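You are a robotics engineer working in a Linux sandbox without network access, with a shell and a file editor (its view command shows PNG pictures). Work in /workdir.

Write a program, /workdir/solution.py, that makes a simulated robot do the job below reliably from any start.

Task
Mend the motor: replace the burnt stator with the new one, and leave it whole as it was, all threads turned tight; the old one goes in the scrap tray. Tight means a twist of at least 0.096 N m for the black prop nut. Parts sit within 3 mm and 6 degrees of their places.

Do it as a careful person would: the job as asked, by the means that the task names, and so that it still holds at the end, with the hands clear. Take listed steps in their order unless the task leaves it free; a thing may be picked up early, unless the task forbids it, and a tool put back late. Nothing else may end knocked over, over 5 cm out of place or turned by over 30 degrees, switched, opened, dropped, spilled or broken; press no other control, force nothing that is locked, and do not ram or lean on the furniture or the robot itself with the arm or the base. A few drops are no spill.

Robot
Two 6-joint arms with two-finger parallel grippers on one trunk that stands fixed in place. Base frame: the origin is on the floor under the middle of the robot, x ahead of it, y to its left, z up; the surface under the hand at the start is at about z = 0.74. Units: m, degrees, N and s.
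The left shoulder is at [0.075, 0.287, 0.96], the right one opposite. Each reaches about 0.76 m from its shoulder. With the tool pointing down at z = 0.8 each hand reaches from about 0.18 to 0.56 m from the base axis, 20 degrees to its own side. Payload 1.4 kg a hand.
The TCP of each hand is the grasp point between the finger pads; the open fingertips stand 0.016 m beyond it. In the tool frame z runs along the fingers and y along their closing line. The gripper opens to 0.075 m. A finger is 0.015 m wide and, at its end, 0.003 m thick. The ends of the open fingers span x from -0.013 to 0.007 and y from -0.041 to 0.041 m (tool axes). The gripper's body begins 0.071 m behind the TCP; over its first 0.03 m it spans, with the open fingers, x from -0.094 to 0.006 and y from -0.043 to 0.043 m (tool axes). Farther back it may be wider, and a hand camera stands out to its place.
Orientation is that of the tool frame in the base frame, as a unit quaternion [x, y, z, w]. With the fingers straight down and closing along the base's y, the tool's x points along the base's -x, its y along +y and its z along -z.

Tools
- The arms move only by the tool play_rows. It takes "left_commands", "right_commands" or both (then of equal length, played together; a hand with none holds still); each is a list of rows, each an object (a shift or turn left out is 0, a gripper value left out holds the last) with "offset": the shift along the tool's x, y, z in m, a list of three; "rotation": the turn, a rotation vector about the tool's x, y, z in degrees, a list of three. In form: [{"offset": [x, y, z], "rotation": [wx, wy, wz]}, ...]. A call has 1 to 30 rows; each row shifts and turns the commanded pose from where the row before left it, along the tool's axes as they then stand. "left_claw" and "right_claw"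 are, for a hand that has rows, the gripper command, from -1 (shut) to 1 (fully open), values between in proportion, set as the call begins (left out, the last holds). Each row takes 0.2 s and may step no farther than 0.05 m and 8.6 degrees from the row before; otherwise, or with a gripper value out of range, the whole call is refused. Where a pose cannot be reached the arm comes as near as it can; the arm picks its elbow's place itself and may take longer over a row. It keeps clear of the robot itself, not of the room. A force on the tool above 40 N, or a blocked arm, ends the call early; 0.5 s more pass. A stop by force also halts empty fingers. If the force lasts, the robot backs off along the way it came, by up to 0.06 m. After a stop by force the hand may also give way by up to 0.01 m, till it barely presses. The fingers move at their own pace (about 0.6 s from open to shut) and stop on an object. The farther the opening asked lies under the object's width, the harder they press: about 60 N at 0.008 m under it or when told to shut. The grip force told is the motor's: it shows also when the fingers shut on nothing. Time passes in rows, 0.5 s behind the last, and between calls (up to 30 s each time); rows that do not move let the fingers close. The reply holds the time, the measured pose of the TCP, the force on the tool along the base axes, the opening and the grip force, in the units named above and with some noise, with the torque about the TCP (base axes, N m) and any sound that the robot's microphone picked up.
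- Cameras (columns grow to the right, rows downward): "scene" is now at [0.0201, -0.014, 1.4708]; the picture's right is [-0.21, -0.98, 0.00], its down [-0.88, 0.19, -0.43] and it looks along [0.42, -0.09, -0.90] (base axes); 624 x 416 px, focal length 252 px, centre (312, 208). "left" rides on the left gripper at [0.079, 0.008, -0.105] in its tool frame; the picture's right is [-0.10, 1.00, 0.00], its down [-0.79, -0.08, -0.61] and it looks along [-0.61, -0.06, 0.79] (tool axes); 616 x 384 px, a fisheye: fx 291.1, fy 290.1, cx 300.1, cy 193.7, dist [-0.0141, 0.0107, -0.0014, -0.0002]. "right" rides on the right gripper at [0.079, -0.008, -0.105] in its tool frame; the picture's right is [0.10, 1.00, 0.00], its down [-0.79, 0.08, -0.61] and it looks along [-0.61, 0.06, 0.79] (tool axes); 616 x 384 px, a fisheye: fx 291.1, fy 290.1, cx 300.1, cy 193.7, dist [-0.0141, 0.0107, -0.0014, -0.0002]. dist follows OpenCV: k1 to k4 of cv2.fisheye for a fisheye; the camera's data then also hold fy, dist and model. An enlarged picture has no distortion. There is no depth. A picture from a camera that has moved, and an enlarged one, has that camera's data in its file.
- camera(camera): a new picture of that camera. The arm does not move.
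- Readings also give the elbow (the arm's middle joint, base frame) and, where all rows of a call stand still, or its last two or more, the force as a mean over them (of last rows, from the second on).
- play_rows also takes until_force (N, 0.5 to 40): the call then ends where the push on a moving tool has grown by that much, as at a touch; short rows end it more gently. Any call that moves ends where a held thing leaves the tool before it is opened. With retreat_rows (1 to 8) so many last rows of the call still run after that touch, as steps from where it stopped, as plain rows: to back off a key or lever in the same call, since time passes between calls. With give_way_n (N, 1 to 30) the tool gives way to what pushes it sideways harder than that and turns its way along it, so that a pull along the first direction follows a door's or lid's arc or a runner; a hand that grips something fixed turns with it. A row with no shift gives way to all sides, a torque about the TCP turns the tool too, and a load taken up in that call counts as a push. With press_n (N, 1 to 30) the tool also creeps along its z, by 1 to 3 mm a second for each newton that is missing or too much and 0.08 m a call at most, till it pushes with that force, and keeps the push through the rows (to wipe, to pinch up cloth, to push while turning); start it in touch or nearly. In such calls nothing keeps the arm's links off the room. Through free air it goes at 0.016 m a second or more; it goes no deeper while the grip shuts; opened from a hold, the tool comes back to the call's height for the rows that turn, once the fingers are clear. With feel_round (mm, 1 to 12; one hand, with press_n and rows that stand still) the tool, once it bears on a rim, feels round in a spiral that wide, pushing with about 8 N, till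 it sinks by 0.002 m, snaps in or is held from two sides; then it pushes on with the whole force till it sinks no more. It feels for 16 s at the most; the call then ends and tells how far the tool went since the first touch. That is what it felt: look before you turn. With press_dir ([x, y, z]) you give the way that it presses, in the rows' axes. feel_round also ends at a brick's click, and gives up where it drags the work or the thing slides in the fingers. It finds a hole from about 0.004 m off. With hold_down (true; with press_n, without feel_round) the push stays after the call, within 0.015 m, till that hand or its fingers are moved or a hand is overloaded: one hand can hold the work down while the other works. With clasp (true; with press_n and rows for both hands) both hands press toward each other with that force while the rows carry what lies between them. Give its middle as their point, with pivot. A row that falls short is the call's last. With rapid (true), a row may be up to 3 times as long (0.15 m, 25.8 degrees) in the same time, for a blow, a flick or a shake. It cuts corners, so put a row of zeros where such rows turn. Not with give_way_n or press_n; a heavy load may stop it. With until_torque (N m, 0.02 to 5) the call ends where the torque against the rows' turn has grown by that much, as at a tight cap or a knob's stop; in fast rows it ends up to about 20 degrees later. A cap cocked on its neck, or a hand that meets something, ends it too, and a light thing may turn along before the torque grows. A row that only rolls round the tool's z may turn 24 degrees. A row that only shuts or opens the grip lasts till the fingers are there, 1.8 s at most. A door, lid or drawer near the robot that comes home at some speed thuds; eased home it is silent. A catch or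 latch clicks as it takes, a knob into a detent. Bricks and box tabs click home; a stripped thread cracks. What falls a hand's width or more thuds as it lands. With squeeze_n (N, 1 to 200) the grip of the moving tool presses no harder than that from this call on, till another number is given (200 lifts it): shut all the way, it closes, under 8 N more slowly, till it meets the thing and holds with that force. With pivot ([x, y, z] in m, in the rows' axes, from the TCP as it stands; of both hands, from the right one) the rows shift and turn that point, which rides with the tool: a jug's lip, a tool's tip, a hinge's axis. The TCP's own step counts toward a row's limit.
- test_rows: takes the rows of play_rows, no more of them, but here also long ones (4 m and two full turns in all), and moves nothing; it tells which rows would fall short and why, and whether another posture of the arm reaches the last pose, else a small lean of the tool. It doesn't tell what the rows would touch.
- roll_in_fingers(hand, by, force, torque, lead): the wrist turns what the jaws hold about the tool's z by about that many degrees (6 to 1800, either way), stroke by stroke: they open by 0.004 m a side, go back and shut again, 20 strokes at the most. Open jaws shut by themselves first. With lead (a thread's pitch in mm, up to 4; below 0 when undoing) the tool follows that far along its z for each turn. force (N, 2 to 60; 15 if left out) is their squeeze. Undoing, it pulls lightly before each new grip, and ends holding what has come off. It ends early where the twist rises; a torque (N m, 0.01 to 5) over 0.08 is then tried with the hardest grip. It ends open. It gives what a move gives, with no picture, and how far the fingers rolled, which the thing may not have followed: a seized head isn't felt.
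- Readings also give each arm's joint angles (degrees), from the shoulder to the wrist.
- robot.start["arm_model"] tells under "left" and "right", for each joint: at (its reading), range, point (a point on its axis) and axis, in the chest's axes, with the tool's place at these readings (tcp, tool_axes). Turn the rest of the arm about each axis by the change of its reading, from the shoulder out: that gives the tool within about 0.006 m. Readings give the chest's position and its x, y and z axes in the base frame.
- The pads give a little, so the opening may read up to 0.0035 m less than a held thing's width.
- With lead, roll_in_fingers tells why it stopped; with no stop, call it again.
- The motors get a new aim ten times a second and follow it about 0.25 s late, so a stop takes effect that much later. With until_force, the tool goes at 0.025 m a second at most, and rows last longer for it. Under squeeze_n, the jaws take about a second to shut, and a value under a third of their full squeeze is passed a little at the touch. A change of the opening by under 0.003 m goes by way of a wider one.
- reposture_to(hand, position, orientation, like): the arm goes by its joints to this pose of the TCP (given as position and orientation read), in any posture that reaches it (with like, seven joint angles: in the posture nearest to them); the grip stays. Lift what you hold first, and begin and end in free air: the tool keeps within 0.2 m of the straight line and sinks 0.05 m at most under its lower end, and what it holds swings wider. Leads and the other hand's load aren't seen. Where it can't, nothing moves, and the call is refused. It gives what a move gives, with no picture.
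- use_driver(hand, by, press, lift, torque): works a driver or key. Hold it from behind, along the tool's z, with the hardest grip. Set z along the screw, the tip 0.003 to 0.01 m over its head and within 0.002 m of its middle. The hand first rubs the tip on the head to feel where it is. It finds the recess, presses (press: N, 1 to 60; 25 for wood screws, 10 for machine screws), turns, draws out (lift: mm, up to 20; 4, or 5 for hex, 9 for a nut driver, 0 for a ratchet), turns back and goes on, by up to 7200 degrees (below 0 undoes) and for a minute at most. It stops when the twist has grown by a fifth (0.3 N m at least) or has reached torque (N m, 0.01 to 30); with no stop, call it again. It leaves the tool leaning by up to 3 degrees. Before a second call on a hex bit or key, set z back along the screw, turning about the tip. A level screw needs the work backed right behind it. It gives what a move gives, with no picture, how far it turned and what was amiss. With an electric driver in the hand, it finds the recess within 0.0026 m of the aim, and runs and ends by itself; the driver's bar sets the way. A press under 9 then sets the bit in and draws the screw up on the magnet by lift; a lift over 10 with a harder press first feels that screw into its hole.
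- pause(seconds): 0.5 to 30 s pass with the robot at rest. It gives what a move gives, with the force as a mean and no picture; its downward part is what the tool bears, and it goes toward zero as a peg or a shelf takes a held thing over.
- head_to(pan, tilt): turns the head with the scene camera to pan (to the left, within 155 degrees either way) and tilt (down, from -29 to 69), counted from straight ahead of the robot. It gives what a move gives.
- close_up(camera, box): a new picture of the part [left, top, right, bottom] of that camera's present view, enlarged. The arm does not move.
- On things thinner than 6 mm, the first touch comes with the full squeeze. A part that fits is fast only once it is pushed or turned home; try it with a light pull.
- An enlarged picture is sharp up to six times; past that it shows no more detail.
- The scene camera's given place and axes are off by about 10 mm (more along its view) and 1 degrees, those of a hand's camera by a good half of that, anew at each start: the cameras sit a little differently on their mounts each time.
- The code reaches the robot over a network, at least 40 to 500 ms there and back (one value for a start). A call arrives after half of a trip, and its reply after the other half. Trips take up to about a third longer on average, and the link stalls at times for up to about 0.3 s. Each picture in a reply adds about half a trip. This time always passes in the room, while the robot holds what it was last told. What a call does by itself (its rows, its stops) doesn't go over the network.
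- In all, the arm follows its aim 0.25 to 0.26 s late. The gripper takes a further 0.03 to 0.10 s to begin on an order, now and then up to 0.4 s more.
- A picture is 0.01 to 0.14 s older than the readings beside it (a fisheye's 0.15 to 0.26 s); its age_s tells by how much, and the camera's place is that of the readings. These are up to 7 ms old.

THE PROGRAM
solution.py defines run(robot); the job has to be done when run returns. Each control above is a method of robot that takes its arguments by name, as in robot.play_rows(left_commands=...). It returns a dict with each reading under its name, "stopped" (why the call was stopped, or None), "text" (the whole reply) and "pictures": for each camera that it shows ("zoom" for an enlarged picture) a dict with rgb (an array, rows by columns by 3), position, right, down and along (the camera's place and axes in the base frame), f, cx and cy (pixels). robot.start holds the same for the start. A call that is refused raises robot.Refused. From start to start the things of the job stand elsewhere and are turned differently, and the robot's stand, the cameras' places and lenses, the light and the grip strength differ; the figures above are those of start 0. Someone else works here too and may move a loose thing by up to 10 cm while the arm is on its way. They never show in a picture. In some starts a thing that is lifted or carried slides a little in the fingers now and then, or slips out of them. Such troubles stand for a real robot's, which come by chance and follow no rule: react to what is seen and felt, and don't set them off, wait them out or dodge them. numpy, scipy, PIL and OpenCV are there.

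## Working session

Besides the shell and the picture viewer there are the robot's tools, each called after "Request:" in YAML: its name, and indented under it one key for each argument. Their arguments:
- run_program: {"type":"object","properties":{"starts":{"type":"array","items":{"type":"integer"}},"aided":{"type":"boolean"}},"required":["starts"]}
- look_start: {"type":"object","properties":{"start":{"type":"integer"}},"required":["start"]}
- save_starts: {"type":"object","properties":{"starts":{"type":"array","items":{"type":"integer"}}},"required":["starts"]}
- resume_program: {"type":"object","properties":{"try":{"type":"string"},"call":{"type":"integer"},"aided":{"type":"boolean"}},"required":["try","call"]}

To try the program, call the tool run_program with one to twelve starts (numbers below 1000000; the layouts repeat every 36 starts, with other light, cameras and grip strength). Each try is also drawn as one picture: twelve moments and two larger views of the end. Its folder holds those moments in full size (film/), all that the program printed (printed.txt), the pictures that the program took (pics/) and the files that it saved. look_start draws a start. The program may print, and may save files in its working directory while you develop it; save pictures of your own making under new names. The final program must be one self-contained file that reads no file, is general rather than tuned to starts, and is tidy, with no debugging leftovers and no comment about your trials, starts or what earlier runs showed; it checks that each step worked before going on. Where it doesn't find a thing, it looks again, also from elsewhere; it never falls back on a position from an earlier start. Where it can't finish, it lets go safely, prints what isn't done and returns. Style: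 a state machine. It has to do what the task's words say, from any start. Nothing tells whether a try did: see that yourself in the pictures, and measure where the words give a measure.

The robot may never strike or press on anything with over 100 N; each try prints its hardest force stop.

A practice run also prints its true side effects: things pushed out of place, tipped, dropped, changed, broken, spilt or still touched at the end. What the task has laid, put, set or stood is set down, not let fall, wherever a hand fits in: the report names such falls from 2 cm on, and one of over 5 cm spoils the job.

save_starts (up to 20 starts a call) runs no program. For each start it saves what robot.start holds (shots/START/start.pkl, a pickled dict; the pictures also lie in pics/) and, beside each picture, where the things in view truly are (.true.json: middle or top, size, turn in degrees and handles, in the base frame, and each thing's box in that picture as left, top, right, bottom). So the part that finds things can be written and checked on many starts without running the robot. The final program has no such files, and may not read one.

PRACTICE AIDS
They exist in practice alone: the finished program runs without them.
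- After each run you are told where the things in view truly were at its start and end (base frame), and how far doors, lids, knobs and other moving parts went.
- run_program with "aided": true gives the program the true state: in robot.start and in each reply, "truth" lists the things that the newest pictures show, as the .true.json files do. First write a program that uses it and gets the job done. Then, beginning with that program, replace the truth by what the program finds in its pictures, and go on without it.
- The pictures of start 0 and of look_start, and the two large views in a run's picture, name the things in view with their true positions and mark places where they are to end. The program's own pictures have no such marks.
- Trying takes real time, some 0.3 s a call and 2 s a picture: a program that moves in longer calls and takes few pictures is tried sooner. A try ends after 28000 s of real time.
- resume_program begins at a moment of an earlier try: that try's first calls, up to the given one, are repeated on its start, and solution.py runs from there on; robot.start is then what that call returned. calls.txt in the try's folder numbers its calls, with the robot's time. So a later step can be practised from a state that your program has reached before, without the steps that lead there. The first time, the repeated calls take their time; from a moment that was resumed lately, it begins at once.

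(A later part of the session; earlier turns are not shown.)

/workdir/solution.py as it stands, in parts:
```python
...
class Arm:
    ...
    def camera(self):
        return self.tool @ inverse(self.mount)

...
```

```bash
cd /workdir; sed -n 1081p solution.py; grep -il "twist\|torque" runs/*/printed.txt; for r in 013 015; do echo == $r; head -c 5000 runs/${r}_*/printed.txt | cut -c1-220; done; echo; grep -n "tighten" -A45 runs/062_start118/printed.txt | cut -c1-180 | head -70; cat dev/devlog.py | head -80; cat dev/mk.sh
```

```text
        self.nut = Thing("prop nut", NUT, "black", (24, 24, 12), seat=95, width=22.7, foot=1, underside=NUT_UNDERSIDE)
runs/003_start2/printed.txt
runs/013_start13/printed.txt
runs/015_start13/printed.txt
== 013
 .1 play r 1  t 564.3 p [ 385.  -225.   868.5] lag [-8.4 -2.4  1.9] [-0.4  2.   0.5] F [-1.3, 0.1, 0.1] Tz -0.03 w 60.1 0.0 
[-1.5823 -0.5957 -2.335 ]
 .2 play r 4  t 565.7 p [ 392.8 -200.7  891.2] lag [-6.2 -2.7  1.2] [-0.3  1.5  1.6] F [-2.3, -0.9, -0.3] Tz 0.05 w 60.1 0.0 
[3] sight [0.98] moved [ 4.  -0.3 -2.9] rel [ -2.2  -3.1 148.3] z [-0.8 -0.3]
[-1.5414 -1.3245 -2.1983]
 .4 play r 1  t 566.8 p [ 394.1 -200.8  890.7] lag [-4.9 -2.8  0.7] [-0.6  2.   1.5] F [-0.9, -0.5, 0.7] Tz 0.07 w 60.1 0.1 
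 .6 play r 1  t 567.9 p [ 393.2 -200.7  890.4] lag [-5.8 -2.7  0.4] [-0.4  2.   1.5] F [0.0, 0.0, -0.1] Tz 0.01 w 60.1 0.0 
 .7 play r 7  t 569.9 p [336.    1.  892.5] lag [-9.  -1.   2.5] [0.4 1.6 2.3] F [-2.7, -1.0, 0.5] Tz 0.0 w 60.1 0.1 
t: 569.9
left_position: [0.2041, 0.2382, 1.0211]
left_orientation: [0.181, 0.984, -0.004, 0.004]
left_contact_force: [0.1, -0.5, 0.2]
left_wrist_torque: [-0.01, -0.03, -0.02]
left_gripper_width: 0.0751
left_gripper_force: 0.0
left_joint angles: [22.4, -15.2, 0.0, 108.2, 86.5, 89.6, 1.6]
left_elbow: [0.0148, 0.3191, 1.2151]
right_position: [0.335, 0.0027, 0.8927]
right_orientation: [-0.178, 0.984, 0.02, -0.023]
right_contact_force: [-2.7, -1.0, 0.5]
right_wrist_torque: [-0.03, -0.06, 0.0]
right_gripper_width: 0.0601
right_gripper_force: 0.1
right_joint angles: [43.9, 43.3, 0.0, 65.3, 72.3, 86.6, 23.4]
right_elbow: [0.2053, -0.161, 1.152]
right joints allow a turn about the tool's z of: [90.0, -150.0]
chest position: [-0.0001, 0.0, 0.96]
chest axes: [[1.0, 0.0, 0.0], [0.0, 1.0, 0.0], [0.0, 0.0, 1.0]]
head pan, tilt: [-15.7, 59.9]
 .8 play r 4  t 571.3 p [326.3  -4.9 790.1] lag [-18.7  -6.9   5.1] [-1.1  3.1  1.7] F [0.2, -0.7, -0.2] Tz 0.01 w 60.1 0.1 
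== 015
 .1 roll r 0 {'by': 720, 'lead': 1.0, 'force': 15, 'torque': 0.13} t 777.3 p [ 405.1 -194.7  863.9] lag [ 5.5 -0.5  9.8] [ 1.2  0.5 12.4] F [-1.3, -0.1, 0.1] Tz 0.07 w 36.9 0.0 fingers rolled: 720.0 | strokes: 6
[2]    TRUTH long propeller [0.399, -0.198, 0.821] -6.0 0 [0.816, 0.826]
[2]    TRUTH black prop nut [0.399, -0.198, 0.846] 79.0 0 [0.84, 0.852]
 .4 play r 5  t 779.2 p [ 397.5 -196.1  855.6] lag [-1.5  1.9 -2.4] [0.4 0.6 0. ] F [-0.3, 0.9, -0.8] Tz 0.02 w 36.9 0.1 
[5] sight [0.94 1.   1.  ] moved [ 0.1 -0.2 -0.7] rel [ -1.4   1.7 114.9] z [-1.1  0.8]
 .6 play r 4  t 780.9 p [ 399.1 -198.2  857.6] lag [-1.3  1.7 -2.8] [0.6 1.  0.3] F [2.5, 0.1, -0.3] Tz -0.01 w 36.9 0.0 
 .7 roll r 0 {'by': 720, 'lead': 1.0, 'force': 15, 'torque': 0.13} t 842.7 p [ 402.4 -194.1  861.1] lag [2.  5.8 0.7] [ 0.7  0.2 13.6] F [-3.1, -1.2, -1.0] Tz 0.04 w 36.4 0.2 fingers rolled: 720.0 | strokes: 6
[8]    TRUTH long propeller [0.399, -0.198, 0.821] -6.0 0 [0.816, 0.826]
[8]    TRUTH black prop nut [0.399, -0.198, 0.844] 114.0 0 [0.838, 0.85]
 .10 play r 5  t 844.5 p [ 398.4 -197.4  855.9] lag [-0.6  0.6 -0.1] [0.2 0.4 0.3] F [-0.2, -0.1, 1.0] Tz 0.01 w 36.4 0.1 
[11] sight [0.89 1.   1.  ] moved [0.3 0.1 0.3] rel [ -0.3   0.7 116.1] z [-0.   0.2]
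 .12 play r 4  t 846.2 p [ 398.3 -198.1  855. ] lag [-1.2  0.5 -1.1] [0.3 0.4 0.2] F [-0.1, 0.0, -0.1] Tz 0.0 w 36.4 0.0 
 .13 roll r 0 {'by': 720, 'lead': 1.0, 'force': 15, 'torque': 0.13} t 922.1 p [ 401.9 -195.3  859.3] lag [2.4 3.3 3.2] [ 0.4  0.8 -2.2] F [-2.1, -0.3, 0.4] Tz 0.01 w 36.9 0.1 fingers rolled: 720.0 | strokes: 8
[14]    TRUTH long propeller [0.399, -0.198, 0.821] -6.0 0 [0.816, 0.826]
[14]    TRUTH black prop nut [0.399, -0.198, 0.842] 153.0 0 [0.836, 0.848]
 .16 play r 4  t 923.8 p [ 399.1 -196.1  852.6] lag [ 0.1  1.9 -1.4] [ 0.2  0.2 -1.3] F [-0.8, 0.0, -0.5] Tz -0.05 w 36.9 0.0 
[17] sight [1. 1. 1.] moved [ 0.4 -2.1 -0.2] rel [  0.5  -0.2 112.5] z [-0.2  0.1]
 .18 play r 4  t 925.4 p [ 399.1 -197.8  853. ] lag [ 0.3  2.1 -2.4] [ 0.3  0.3 -1.5] F [0.7, 0.5, -0.3] Tz -0.01 w 36.9 0.1 
 .19 roll r 0 {'by': 720, 'lead': 1.0, 'force': 15, 'torque': 0.13} t 963.3 p [ 400.7 -200.8  854.2] lag [ 1.9 -0.9 -1.2] [ 1.6  0.8 35.6] F [1.5, 0.8, 0.7] Tz -0.01 w 36.7 0.0 fingers rolled: 137.0 | strokes: 5 | stoppe
[20]    TRUTH long propeller [0.399, -0.198, 0.821] -6.0 0 [0.816, 0.826]
[20]    TRUTH black prop nut [0.399, -0.198, 0.841] 34.0 0 [0.835, 0.847]
 .22 play r 8  t 965.9 p [ 398.6 -198.1  853.1] lag [-0.4 -0.1  0.1] [0.1 0.1 1. ] F [1.5, 1.1, -0.3] Tz 0.0 w 36.7 0.0 
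[23] sight [1. 1. 1.] moved [-1.1  2.3  0.4] rel [ -1.4   2.3 113.5] z [0.7 0.2]
 .24 play r 4  t 967.5 p [ 402.1 -198.1  854.5] lag [ 2.7 -0.2  1.5] [ 0.4 -0.6  0.9] F [-2.4, -0.3, 0.6] Tz 0.03 w 36.7 0.0 
[24] KEEP k8
 .25 play r 1  t 968.3 p [ 402.  -198.   854.2] lag [ 2.6 -0.1  1.2] [ 0.4 -0.6  0.9] F [-2.1, 0.0, 0.6] Tz 0.0 w 36.7 0.0 
 .26 play r 5 {'squeeze_n': 200, 'right_claw': -1.0} t 970.1 p [ 401.6 -196.7  854.1] lag [2.2 1.2 1.1] [ 0.5 -0.6  0.9] F [1.3, 0.7, 3.0] Tz 0.02 w 22.5 53.0 
 .27 play r 2  t 971.1 p [ 401.9 -197.5  854.1] lag [2.5 0.4 1.1] [ 0.5 -0.6  1.9] F [1.0, 1.0, 2.5] Tz 0.22 w 22.5 53.7 
[33.0, -6.0, -95.0]
 .29 play r 2  t 972.3 p [ 401.9 -197.7  854.1] lag [2.5 0.2 1.1] [ 0.5 -0.7  2.1] F [0.9, 1.9, 2.3] Tz 0.18 w 22.5 53.0 
[32.0, -6.0, -95.0]
 .31 play r 2  t 973.4 p [ 401.8 -197.5  854.2] lag [2.4 0.4 1.2] [ 0.4 -0.8  2.2] F [3.3, 1.2, 5.0] Tz 0.23 w 22.5 52.5 
[31.0, -6.0, -95.0]
 .33 play r 2  t 974.6 p [ 401.7 -197.4  854.2] lag [2.3 0.5 1.2] [ 0.5 -0.7  2.3] F [0.8, 0.0, 2.4] Tz 0.18 w 22.5 53.0 
[29.0, -6.0, -95.0]
 .35 play r 2  t 975.7 p [ 401.7 -197.5  854.3] lag [2.3 0.4 1.3] [ 0.3 -0.8  2.6] F [2.8, 1.3, 5.1] Tz 0.22 w 22.5 52.9 
[28.0, -6.0, -95.0]
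 .37 play r 2  t 976.9 p [ 401.5 -197.6  854.2] lag [2.1 0.3 1.2] [ 0.2 -0.7  2.2] F [-1.9, 0.0, 1.1] Tz 0.15 w 22.5 52.6 
[26.0, -6.0, -95.0]
 .39 play r 2  t 978.0 p [ 401.7 -197.8  854.2] lag [2.3 0.1 1.2] [ 0.2 -0.7  3.1] F [-0.9, -0.6, 2.0] Tz 0.34 w 22.5 53.1 
[26.0, -6.0, -95.0]
 .41 play r 2  t 979.1 p [ 401.7 -197.9  854.5] lag [ 2.3 -0.   1.5] [ 0.3 -0.7  4.3] F [2.0, 1.4, 2.8] Tz 0.57 w 22.5 53.1 
[26.0, -6.0, -95.0]
 .43 play r 2  t 980.4 p [ 401.9 -198.4  854.6] lag [ 2.5 -0.5  1.6] [ 0.5 -0.5  4.5] F [0.2, 2.4, 1.4] Tz 0.64 w 22.5 52.8 
[26.0, -6.0, -95.0]
 .45 play r 2  t 981.6 p [ 401.8 -198.3  854.6] lag [ 2.4 -0.4  1.6] [ 0.7 -0.6  3.9] F [1.1, 2.4, 5.2] Tz 0.58 w 22.7 52.5 
[26.0, -6.0, -95.0]
 .47 play r 2  t 982.7 p [ 401.5 -198.4  854.8] lag [ 2.1 -0.5  1.8] [ 0.7 -0.6  3.8] F [2.4, 2.1, 3.2] Tz 0.58 w 22.7 53.1 
[26.0, -6.0, -95.0]
 .49 play r 2  t 983.9 p [ 401.5 -198.3  854.5] lag [ 2.1 -0.4  1.5] [ 0.7 -0.7  4.4] F [0.2, 1.2, 1.3] Tz 0.58 w 22.7 52.9 
[26.0, -6.0, -95.0]
 .51 play r 2  t 985.0 p [ 401.4 -198.4  854.5] lag [ 2.  -0.5  1.5] [ 0.7 -0.7  4.5] F [0.1, 1.3, 2.8] Tz 0.61 w 22.7 52.9 
[26.0, -6.0, -95.0]
 .53 play r 2 


import pickle, os, time
np.set_printoptions(precision=4,suppress=True,linewidth=200)
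_N=[0,0]
_LOG=open('log.txt','w',buffering=1)
def log(*a): print('[%d]'%_N[0],*a,file=_LOG)
_STD=('t:','left_','right_','chest','head pan',"right joints allow","left joints allow")
def log_call(arm,control,arguments,reply):
    extra=[l for l in reply['text'].split('\n') if not l.startswith(_STD)]
    a={k:(round(v,3) if isinstance(v,float) else v) for k,v in arguments.items() if 'commands' not in k and k!='hand'}
    n=len(arguments.get(arm.side+'_commands',[]))
    print(' .%d'%_N[0],arm.side[0],n,a or '','t',reply['t'],'p',((arm.tool@PAD)[:3,3]*1000).round(1),'lag',((arm.read-arm.aim)[:3,3]*1000).round(1),np.degrees(turn_vector(arm.read[:3,:3]@arm.aim[:3,:3].T)).round(1),'F',arm.reading('mean force'),'Tz',arm.reading('wrist_torque')[2],'w',round(arm.width*1000,1),arm.reading('gripper_force'),' | '.join(extra),file=_LOG)
_SPY=[]
class Spy:
    def __init__(s,robot): s._r=robot; s.start=robot.start; s.Refused=robot.Refused; s.truth={}; _SPY.append(s); s.note(robot.start)
    def note(s,r):
        for t in r.get('truth') or []:
            if 'centre' in t and 'arm' not in t['name'] and t['centre'][1]>-.45:
                o=s.truth.get(t['name']); s.truth[t['name']]=t
                if o is None or any(o[k]!=t[k] for k in('centre','yaw','tilt')): log('      TRUTH',t['name'],t['centre'][:2],t['foot_top_z'],'yaw',t['yaw'],'tilt',t['tilt'])
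    def __getattr__(s,n):
        def f(**k):
            r=getattr(s._r,n)(**k); _N[0]+=1; s.note(r)
            return r
        return f
def dump(tag,x):
    os.makedirs('dbg',exist_ok=True); pickle.dump(x,open('dbg/%03d_%s.pkl'%(_N[0],tag),'wb'))
def show(view,tag):
    im=view.rgb.astype('u1')
    if hasattr(view,'last'):
        uv,e,met=view.last[:3]
        for q,m in zip(uv,met): cv2.circle(im,tuple(np.round(np.clip(q,-999,1999)*16).astype(int)),12,(0,255,0) if m else (255,0,255),-1,cv2.LINE_AA,4)
    os.makedirs('dbg',exist_ok=True)
    cv2.imwrite('dbg/%03d_%s.jpg'%(_N[0],tag.replace(' ','_')),im[...,::-1])
def dev_truth():
    s=_SPY[0]
    if s.truth: s.camera(camera='scene')
DEV_TROUBLES=1
RESUME=None
import io
class _P(pickle.Pickler):
    def persistent_id(s,o):
        if isinstance(o,Spy): return 'robot'
        if isinstance(o,type) and globals().get(o.__name__) is o and o.__name__ in('Job','Arm','Bench','Thing','View','Piece','Move','Place','Raking'): return o.__name__
def dev_keep(job,state):
    job.dev_state=state.__name__; job.arms[0].readings.pop('pictures',None); os.makedirs('st',exist_ok=True)
    with open('st/%04d.pkl'%_N[0],'wb') as f: _P(f).dump(job)
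def dev_load(f,robot):
    class U(pickle.Unpickler):
        def persistent_load(s,n): return robot if n=='robot' else globals()[n]
    job=U(open(f,'rb')).load()
    for old,new in zip(job.bench.things,Bench(None).things): old.pieces,old.underside=new.pieces,new.underside
    for a in job.arms:
        if not hasattr(a,'wristed'): a.learn(pose(a.read[:3,3]+a.shift,a.twist@a.read[:3,:3]@getattr(a,'roll',np.eye(3)))); a.wristed=True
    for k,v in dict(moves=0,cornered=None).items(): job.__dict__.setdefault(k,v)
    job.bench.arms=job.arms; return job
def dev_resume(robot):
    job=dev_load('/workdir/runs/%s/st/%04d.pkl'%RESUME,robot); _N[0]=RESUME[1]; job.run()
def dev_case(view,name,guesses,reach,slack,frame):
    with open('cases.pkl','ab') as f: pickle.dump((_N[0],name,view.camera,view.green,cv2.imencode('.png',view.hidden)[1],guesses,reach,slack,frame),f)
cd /workdir/dev; cat src/a_geom.py devlog.py src/b_model.py src/c_vision.py src/d_arm.py src/e_bench.py src/f_job.py > ../solution.py
[ -n "$1" ] && echo "$1" >> ../solution.py
python3 -c "import ast;ast.parse(open('/workdir/solution.py').read())"
```

```bash
cd /workdir; grep -n "def let_go" -A14 solution.py; grep -n "def shut_on" -A12 solution.py; sed -n '590,668p' runs/064_start220/calls.txt | awk '{printf "%s:%s:%s  ", $1,$2,substr($4,1,5)}'; echo; n=$(grep -n "tighten" runs/062_start118/log.txt | tail -1 | cut -d: -f1); tail -n +$n runs/062_start118/log.txt | awk '/survey/{exit} {print}' | tail -32 | cut -c1-190
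```

```text
981:    def let_go(self):
982-        if self.held:
983-            self.held.frame, self.held.known = self.held.rested(self.load), True
984-            self.held = None
985-        self.drive(rest=1, opening=self.width + PLAY)
986-
987-    # ---- the hand's camera
988-
989-    def look(self, point, radius, with_load=False):
990-        """An enlarged view of what lies within radius of a point, with the hand and its load hidden."""
991-        ray = carried(inverse(self.camera), point)
992-        half = int(np.clip(self.lens["f"] * np.arctan2(radius, np.linalg.norm(ray)), 90, 190))
993-        middle = unit(ray[:2]) * np.arctan2(np.hypot(*ray[:2]), ray[2]) * self.lens["f"]
994-        size = np.array(self.lens["rgb"].shape[1::-1])
995-        middle = np.clip(middle + (self.lens["cx"], self.lens["cy"]), half, size - half).round()
972:    def shut_on(self, thing, squeeze=FULL_SQUEEZE):
973-        self.drive(rest=2, opening=BITE * thing.width if squeeze == FULL_SQUEEZE else 0, squeeze_n=squeeze)
974-        if abs(self.width - thing.width) > 0.0018:
975-            raise Trouble(f"the fingers shut to {self.width * 1000:.1f} mm, which is not the {thing.name}'s width")
976-
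977-    def take(self, thing):
978-        """Note that the shut fingers now carry the thing."""
979-        self.held, self.hold, thing.known = thing, inverse(thing.frame) @ self.tool, False
980-
981-    def let_go(self):
982-        if self.held:
983-            self.held.frame, self.held.known = self.held.rested(self.load), True
984-            self.held = None
590:980.2:close  591:982.4:play_  592:982.5:close  593:984.7:play_  594:984.9:close  595:986.8:play_  596:991.3:play_  597:994.4:play_  598:996.0:play_  599:1000.5:play_  600:1003.6:play_  601:1004.8:play_  602:1006.5:play_  603:1011.0:play_  604:1014.0:play_  605:1015.7:play_  606:1020.2:play_  607:1023.2:play_  608:1024.9:play_  609:1029.4:play_  610:1032.4:play_  611:1034.1:play_  612:1038.6:play_  613:1040.4:play_  614:1040.6:close  615:1042.7:play_  616:1042.9:close  617:1045.0:play_  618:1045.2:close  619:1046.8:play_  620:1048.4:play_  621:1052.9:play_  622:1056.0:play_  623:1057.6:play_  624:1062.1:play_  625:1065.2:play_  626:1066.8:play_  627:1071.3:play_  628:1074.3:play_  629:1076.0:play_  630:1080.5:play_  631:1083.5:play_  632:1084.8:play_  633:1086.1:play_  634:1087.3:play_  635:1089.0:play_  636:1093.5:play_  637:1096.5:play_  638:1097.8:play_  639:1099.4:play_  640:1103.9:play_  641:1105.8:play_  642:1105.9:close  643:1107.9:play_  644:1108.1:close  645:1110.2:play_  646:1110.3:close  647:1112.3:play_  648:1116.8:play_  649:1117.9:play_  650:1120.3:play_  651:1121.6:play_  652:1122.9:play_  653:1124.2:play_  654:1124.4:close  655:1126.5:play_  656:1126.7:close  657:1131.9:play_  658:1132.0:close  659:1137.8:play_  660:1137.9:close  661:1140.2:play_  662:1142.5:play_  663:1143.7:play_  664:1145.0:play_  665:1146.2:play_  666:1147.5:play_  667:1148.7:play_  668:1148.9:close  
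[684]       TRUTH black prop nut [0.386, -0.17] [0.836, 0.848] yaw 59.0 tilt 0
 .684 r 19  t 1241.5 p [ 383.3 -173.3  842.3] lag [-0.8  0.7  1.1] [0.6 0.3 0.9] F [1.52, 0.19, 3.87] Tz 0.01 w 22.8 30.8 
 .685 r 11 {'rapid': True, 'right_claw': 0.032} t 1244.7 p [ 382.4 -175.3  844.3] lag [-2.6 -1.4 -1.1] [-0.3  0.7 -0.8] F [1.55, 1.03, -0.29] Tz -0.01 w 38.9 0.1 
 .686 r 2 {'squeeze_n': 30, 'right_claw': -1.0} t 1246.5 p [ 383.7 -175.4  844.2] lag [-1.4 -1.5 -1.2] [-0.2  0.4 -0.6] F [1.64, 0.96, 0.01] Tz -0.06 w 22.8 30.4 
[687]       TRUTH black prop nut [0.386, -0.17] [0.835, 0.847] yaw -59.0 tilt 0
 .687 r 19  t 1251.1 p [ 383.3 -173.3  842.1] lag [-0.7  0.9  1.3] [0.4 0.4 1.2] F [0.29, -0.4, 1.28] Tz 0.04 w 22.8 30.5 
 .688 r 5 {'rapid': True, 'right_claw': 0.032} t 1253.1 p [ 382.  -175.9  842.8] lag [-1.5 -1.3 -0.8] [-0.4  0.5 -0.1] F [1.84, 0.65, -0.28] Tz 0.01 w 38.9 0.0 
[689] sight q0.96 moved [-0.9 -0.9  1.5] turn 0.6 twist 0.7
[689] recognise prop nut q0.91 c0.99 [ 383.7 -174.5  834.9] d [ 0.1  0.1 -0.2] yaw 2.3 tilt 0.0
 .690 r 6 {'rapid': True, 'right_claw': 0.032} t 1255.8 p [ 384.4 -172.3  845. ] lag [0.7 2.2 1.5] [ 0.5 -0.3 -0.7] F [-1.35, -0.42, 0.29] Tz -0.01 w 38.9 0.0 
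[691] sight q0.92 moved [ 1.6 -0.8  0.2] turn 0.4 twist 1.2
[691] recognise prop nut q0.90 c0.99 [ 383.6 -174.5  835.1] d [0.  0.1 0.1] yaw 2.4 tilt 0.0
 .692 r 6 {'rapid': True, 'right_claw': 0.032} t 1258.4 p [ 381.1 -175.8  842.5] lag [-2.4 -1.2 -1.1] [-0.3  0.8 -0.7] F [0.54, 0.28, 0.05] Tz -0.01 w 38.9 0.0 
[693] sight q0.88 moved [-0.8  1.6 -1.4] turn 0.5 twist 1.3
[693] recognise prop nut q0.94 c0.98 [ 383.7 -174.6  835.1] d [ 0.1 -0.   0.1] yaw 2.4 tilt 0.0
 .694 r 3  t 1260.5 p [ 381.1 -175.3  843.6] lag [-2.4 -0.6 -0. ] [-0.4  0.5 -0.6] F [1.92, 1.62, -0.09] Tz 0.0 w 38.9 0.0 
 .695 r 3  t 1261.9 p [ 383.3 -175.3  844.2] lag [-1.7 -1.1  0.5] [-0.3  0.4 -0.6] F [-1.19, -0.19, -0.55] Tz -0.04 w 38.9 0.2 
 .696 r 2 {'squeeze_n': 30, 'right_claw': -1.0} t 1263.7 p [ 383.5 -174.7  843.2] lag [-1.5 -0.5 -0.5] [-0.3  0.2 -0.4] F [-0.61, -0.43, 0.34] Tz -0.01 w 22.8 26.3 
[697]       TRUTH black prop nut [0.386, -0.17] [0.835, 0.847] yaw -85.0 tilt 0
 .697 r 19  t 1268.3 p [ 384.8 -174.9  839.4] lag [ 0.4 -1.  -0.5] [0.2 0.1 2.2] F [1.99, 0.08, 1.72] Tz 0.26 w 22.8 26.0 
 .698 r 1 {'right_claw': 0.035} t 1269.5 p [ 385.2 -174.   839. ] lag [ 0.7  0.  -0.9] [0.2 0.1 0.9] F [1.37, 0.46, 0.31] Tz 0.0 w 38.9 0.0 
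 .699 r 9  t 1272.1 p [ 382.  -172.2  840.2] lag [-0.1  1.   0.6] [ 0.6 -0.3 -0.8] F [-2.08, -0.7, 0.05] Tz -0.02 w 38.9 0.1 
 .700 r 2 {'squeeze_n': 200, 'right_claw': -0.728} t 1273.5 p [ 382.5 -173.   840. ] lag [0.4 0.2 0.4] [ 0.3 -0.1 -0.7] F [-2.04, -0.53, 0.39] Tz -0.06 w 22.8 52.6 
 .701 r 3  t 1274.9 p [ 382.7 -174.1  839.9] lag [ 0.6 -0.8  0.4] [ 0.1 -0.2  1.7] F [-1.05, -0.21, 0.5] Tz 0.26 w 22.8 53.1 
 .702 r 1 {'right_claw': 0.035} t 1276.0 p [ 381.4 -174.4  839.1] lag [-0.7 -1.1 -0.4] [0.1 0.1 0.8] F [0.12, -0.12, 0.04] Tz 0.03 w 38.9 0.0 
[702] twists [0.26]
[703] sight q0.91 moved [-0.3 -0.3  1.8] turn 0.5 twist 0.7
[703] recognise prop nut q0.93 c0.99 [ 383.6 -174.4  834.9] d [0.  0.2 0.1] yaw 2.9 tilt 0.0
 .704 r 6  t 1278.7 p [ 381.1 -174.2  866.2] lag [-0.8 -0.8 -2.2] [ 0.1 -0.   0.7] F [0.11, 0.28, -0.51] Tz 0.02 w 38.9 0.1 
[705] sight q0.91 moved [ 0.4 -0.3 -0.6] turn 0.1 twist 1.2
[705] recognise propeller q0.95 c0.98 [ 383.7 -174.5  815.3] d [ 0.1  0.1 -0.4] yaw 3.4 tilt 0.1
[705] standoff prop yaw 0.5
```

```bash
cd /workdir; cmp solution.py dev/final_v2.py && cp dev/final_v2.py dev/final_v2_keep.py; cat > dev/nut_test.py <<'E'
import numpy as np
def run(robot):
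    s=robot.start
    h=min(('left','right'),key=lambda k:s[k+'_gripper_width'])
    print(h,s[h+'_gripper_width'],s[h+'_gripper_force'],s[h+'_wrist_torque'])
    def truth():
        r=robot.camera(camera=h)
        return {t['name'].split()[-1]:t['yaw'] for t in r['truth'] if 'nut' in t['name'] or 'stand' in t['name']}
    def step(a):
        r=robot.play_rows(**{h+'_commands':[{'rotation':[0,0,a]},{},{},{}],h+'_claw':-0.73,'squeeze_n':200})
        print(a,r[h+'_wrist_torque'][2],truth())
    print('as left',truth())
    for a in (0,1,1,1): step(a)
    for a in [-3]*8+[-6]*10: step(a)
E
cp dev/nut_test.py solution.py
```

```text
(no output)
```

Request:
resume_program:
  try: "064_start220"
  call: 652
  aided: true

```text
start 220: the program ran to its end; ended at 1161 s after 45 calls; force stops 0; side effects: mr nut is still touched; picture: runs/065_start220/film.png
truly, at the start (base frame, m): motor test stand middle [0.492, -0.136, 0.798], turned -116.0 degrees; stator middle [0.376, -0.014, 0.748], turned 26.0 degrees; motor bell middle [0.492, -0.136, 0.805], turned -116.0 degrees; long propeller middle [0.492, -0.136, 0.821], turned -26.0 degrees; orange collar middle [0.492, -0.136, 0.83], turned -116.0 degrees; black prop nut middle [0.492, -0.136, 0.841], turned -116.0 degrees; red spinner middle [0.492, -0.136, 0.858], turned -116.0 degrees; burnt stator middle [0.492, -0.136, 0.794], turned -116.0 degrees; scrap top [0.554, 0.09, 0.744], turned -135.0 degrees; red motor arm middle [0.34, -0.47, 0.76], turned -45.0 degrees; motor leaflet middle [0.648, -0.32, 0.873], turned -122.0 degrees; scrap tray middle [0.554, 0.09, 0.752], turned -135.0 degrees; silver motor arm middle [0.296, -0.514, 0.76], turned -45.0 degrees; silver motor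 arm middle [0.252, -0.557, 0.76], turned -45.0 degrees; blue flight controller middle [0.439, -0.577, 0.744], turned -135.0 degrees
truly, at the end (base frame, m): motor test stand middle [0.492, -0.135, 0.798], turned -116.0 degrees; stator middle [0.491, -0.136, 0.794], turned -25.0 degrees; motor bell middle [0.492, -0.135, 0.805], turned -116.0 degrees; long propeller middle [0.491, -0.135, 0.821], turned -26.0 degrees; orange collar middle [0.491, -0.135, 0.83], turned -116.0 degrees; black prop nut middle [0.491, -0.135, 0.842], turned 73.0 degrees; red spinner middle [0.35, -0.082, 0.75], turned -134.0 degrees; burnt stator middle [0.551, 0.089, 0.752], turned -60.0 degrees; scrap top [0.554, 0.09, 0.744], turned -135.0 degrees; motor leaflet middle [0.648, -0.32, 0.873], turned -122.0 degrees; scrap tray middle [0.554, 0.09, 0.752], turned -135.0 degrees; red motor arm middle [0.34, -0.47, 0.76], turned -45.0 degrees; silver motor arm middle [0.296, -0.514, 0.76], turned -45.0 degrees
right 0.0228 50.8 [0.17, 0.11, 0.29]
as left {'stand': -116.0, 'nut': -4.0}
0 0.25 {'stand': -116.0, 'nut': -4.0}
1 0.4 {'stand': -116.0, 'nut': -4.0}
1 0.42 {'stand': -116.0, 'nut': -4.0}
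1 0.4 {'stand': -116.0, 'nut': -4.0}
-3 0.11 {'stand': -116.0, 'nut': -4.0}
-3 -0.18 {'stand': -116.0, 'nut': -4.0}
-3 -0.17 {'stand': -116.0, 'nut': -1.0}
-3 -0.21 {'stand': -116.0, 'nut': 1.0}
-3 -0.21 {'stand': -116.0, 'nut': 4.0}
-3 -0.12 {'stand': -116.0, 'nut': 6.0}
-3 -0.14 {'stand': -116.0, 'nut': 9.0}
-3 -0.13 {'stand': -116.0, 'nut': 12.0}
-6 -0.1 {'stand': -116.0, 'nut': 18.0}
-6 -0.01 {'stand': -116.0, 'nut': 25.0}
-6 -0.01 {'stand': -116.0, 'nut': 31.0}
-6 -0.03 {'stand': -116.0, 'nut': 36.0}
-6 -0.09 {'stand': -116.0, 'nut': 42.0}
-6 0.0 {'stand': -116.0, 'nut': 49.0}
-6 -0.04 {'stand': -116.0, 'nut': 55.0}
-6 -0.01 {'stand': -116.0, 'nut': 61.0}
-6 0.02 {'stand': -116.0, 'nut': 67.0}
-6 -0.05 {'stand': -116.0, 'nut': 73.0}
```

```bash
cd /workdir; cp dev/final_v2.py solution.py; cmp solution.py runs/064_start220/solution.py && echo restored
```

```text
restored
```

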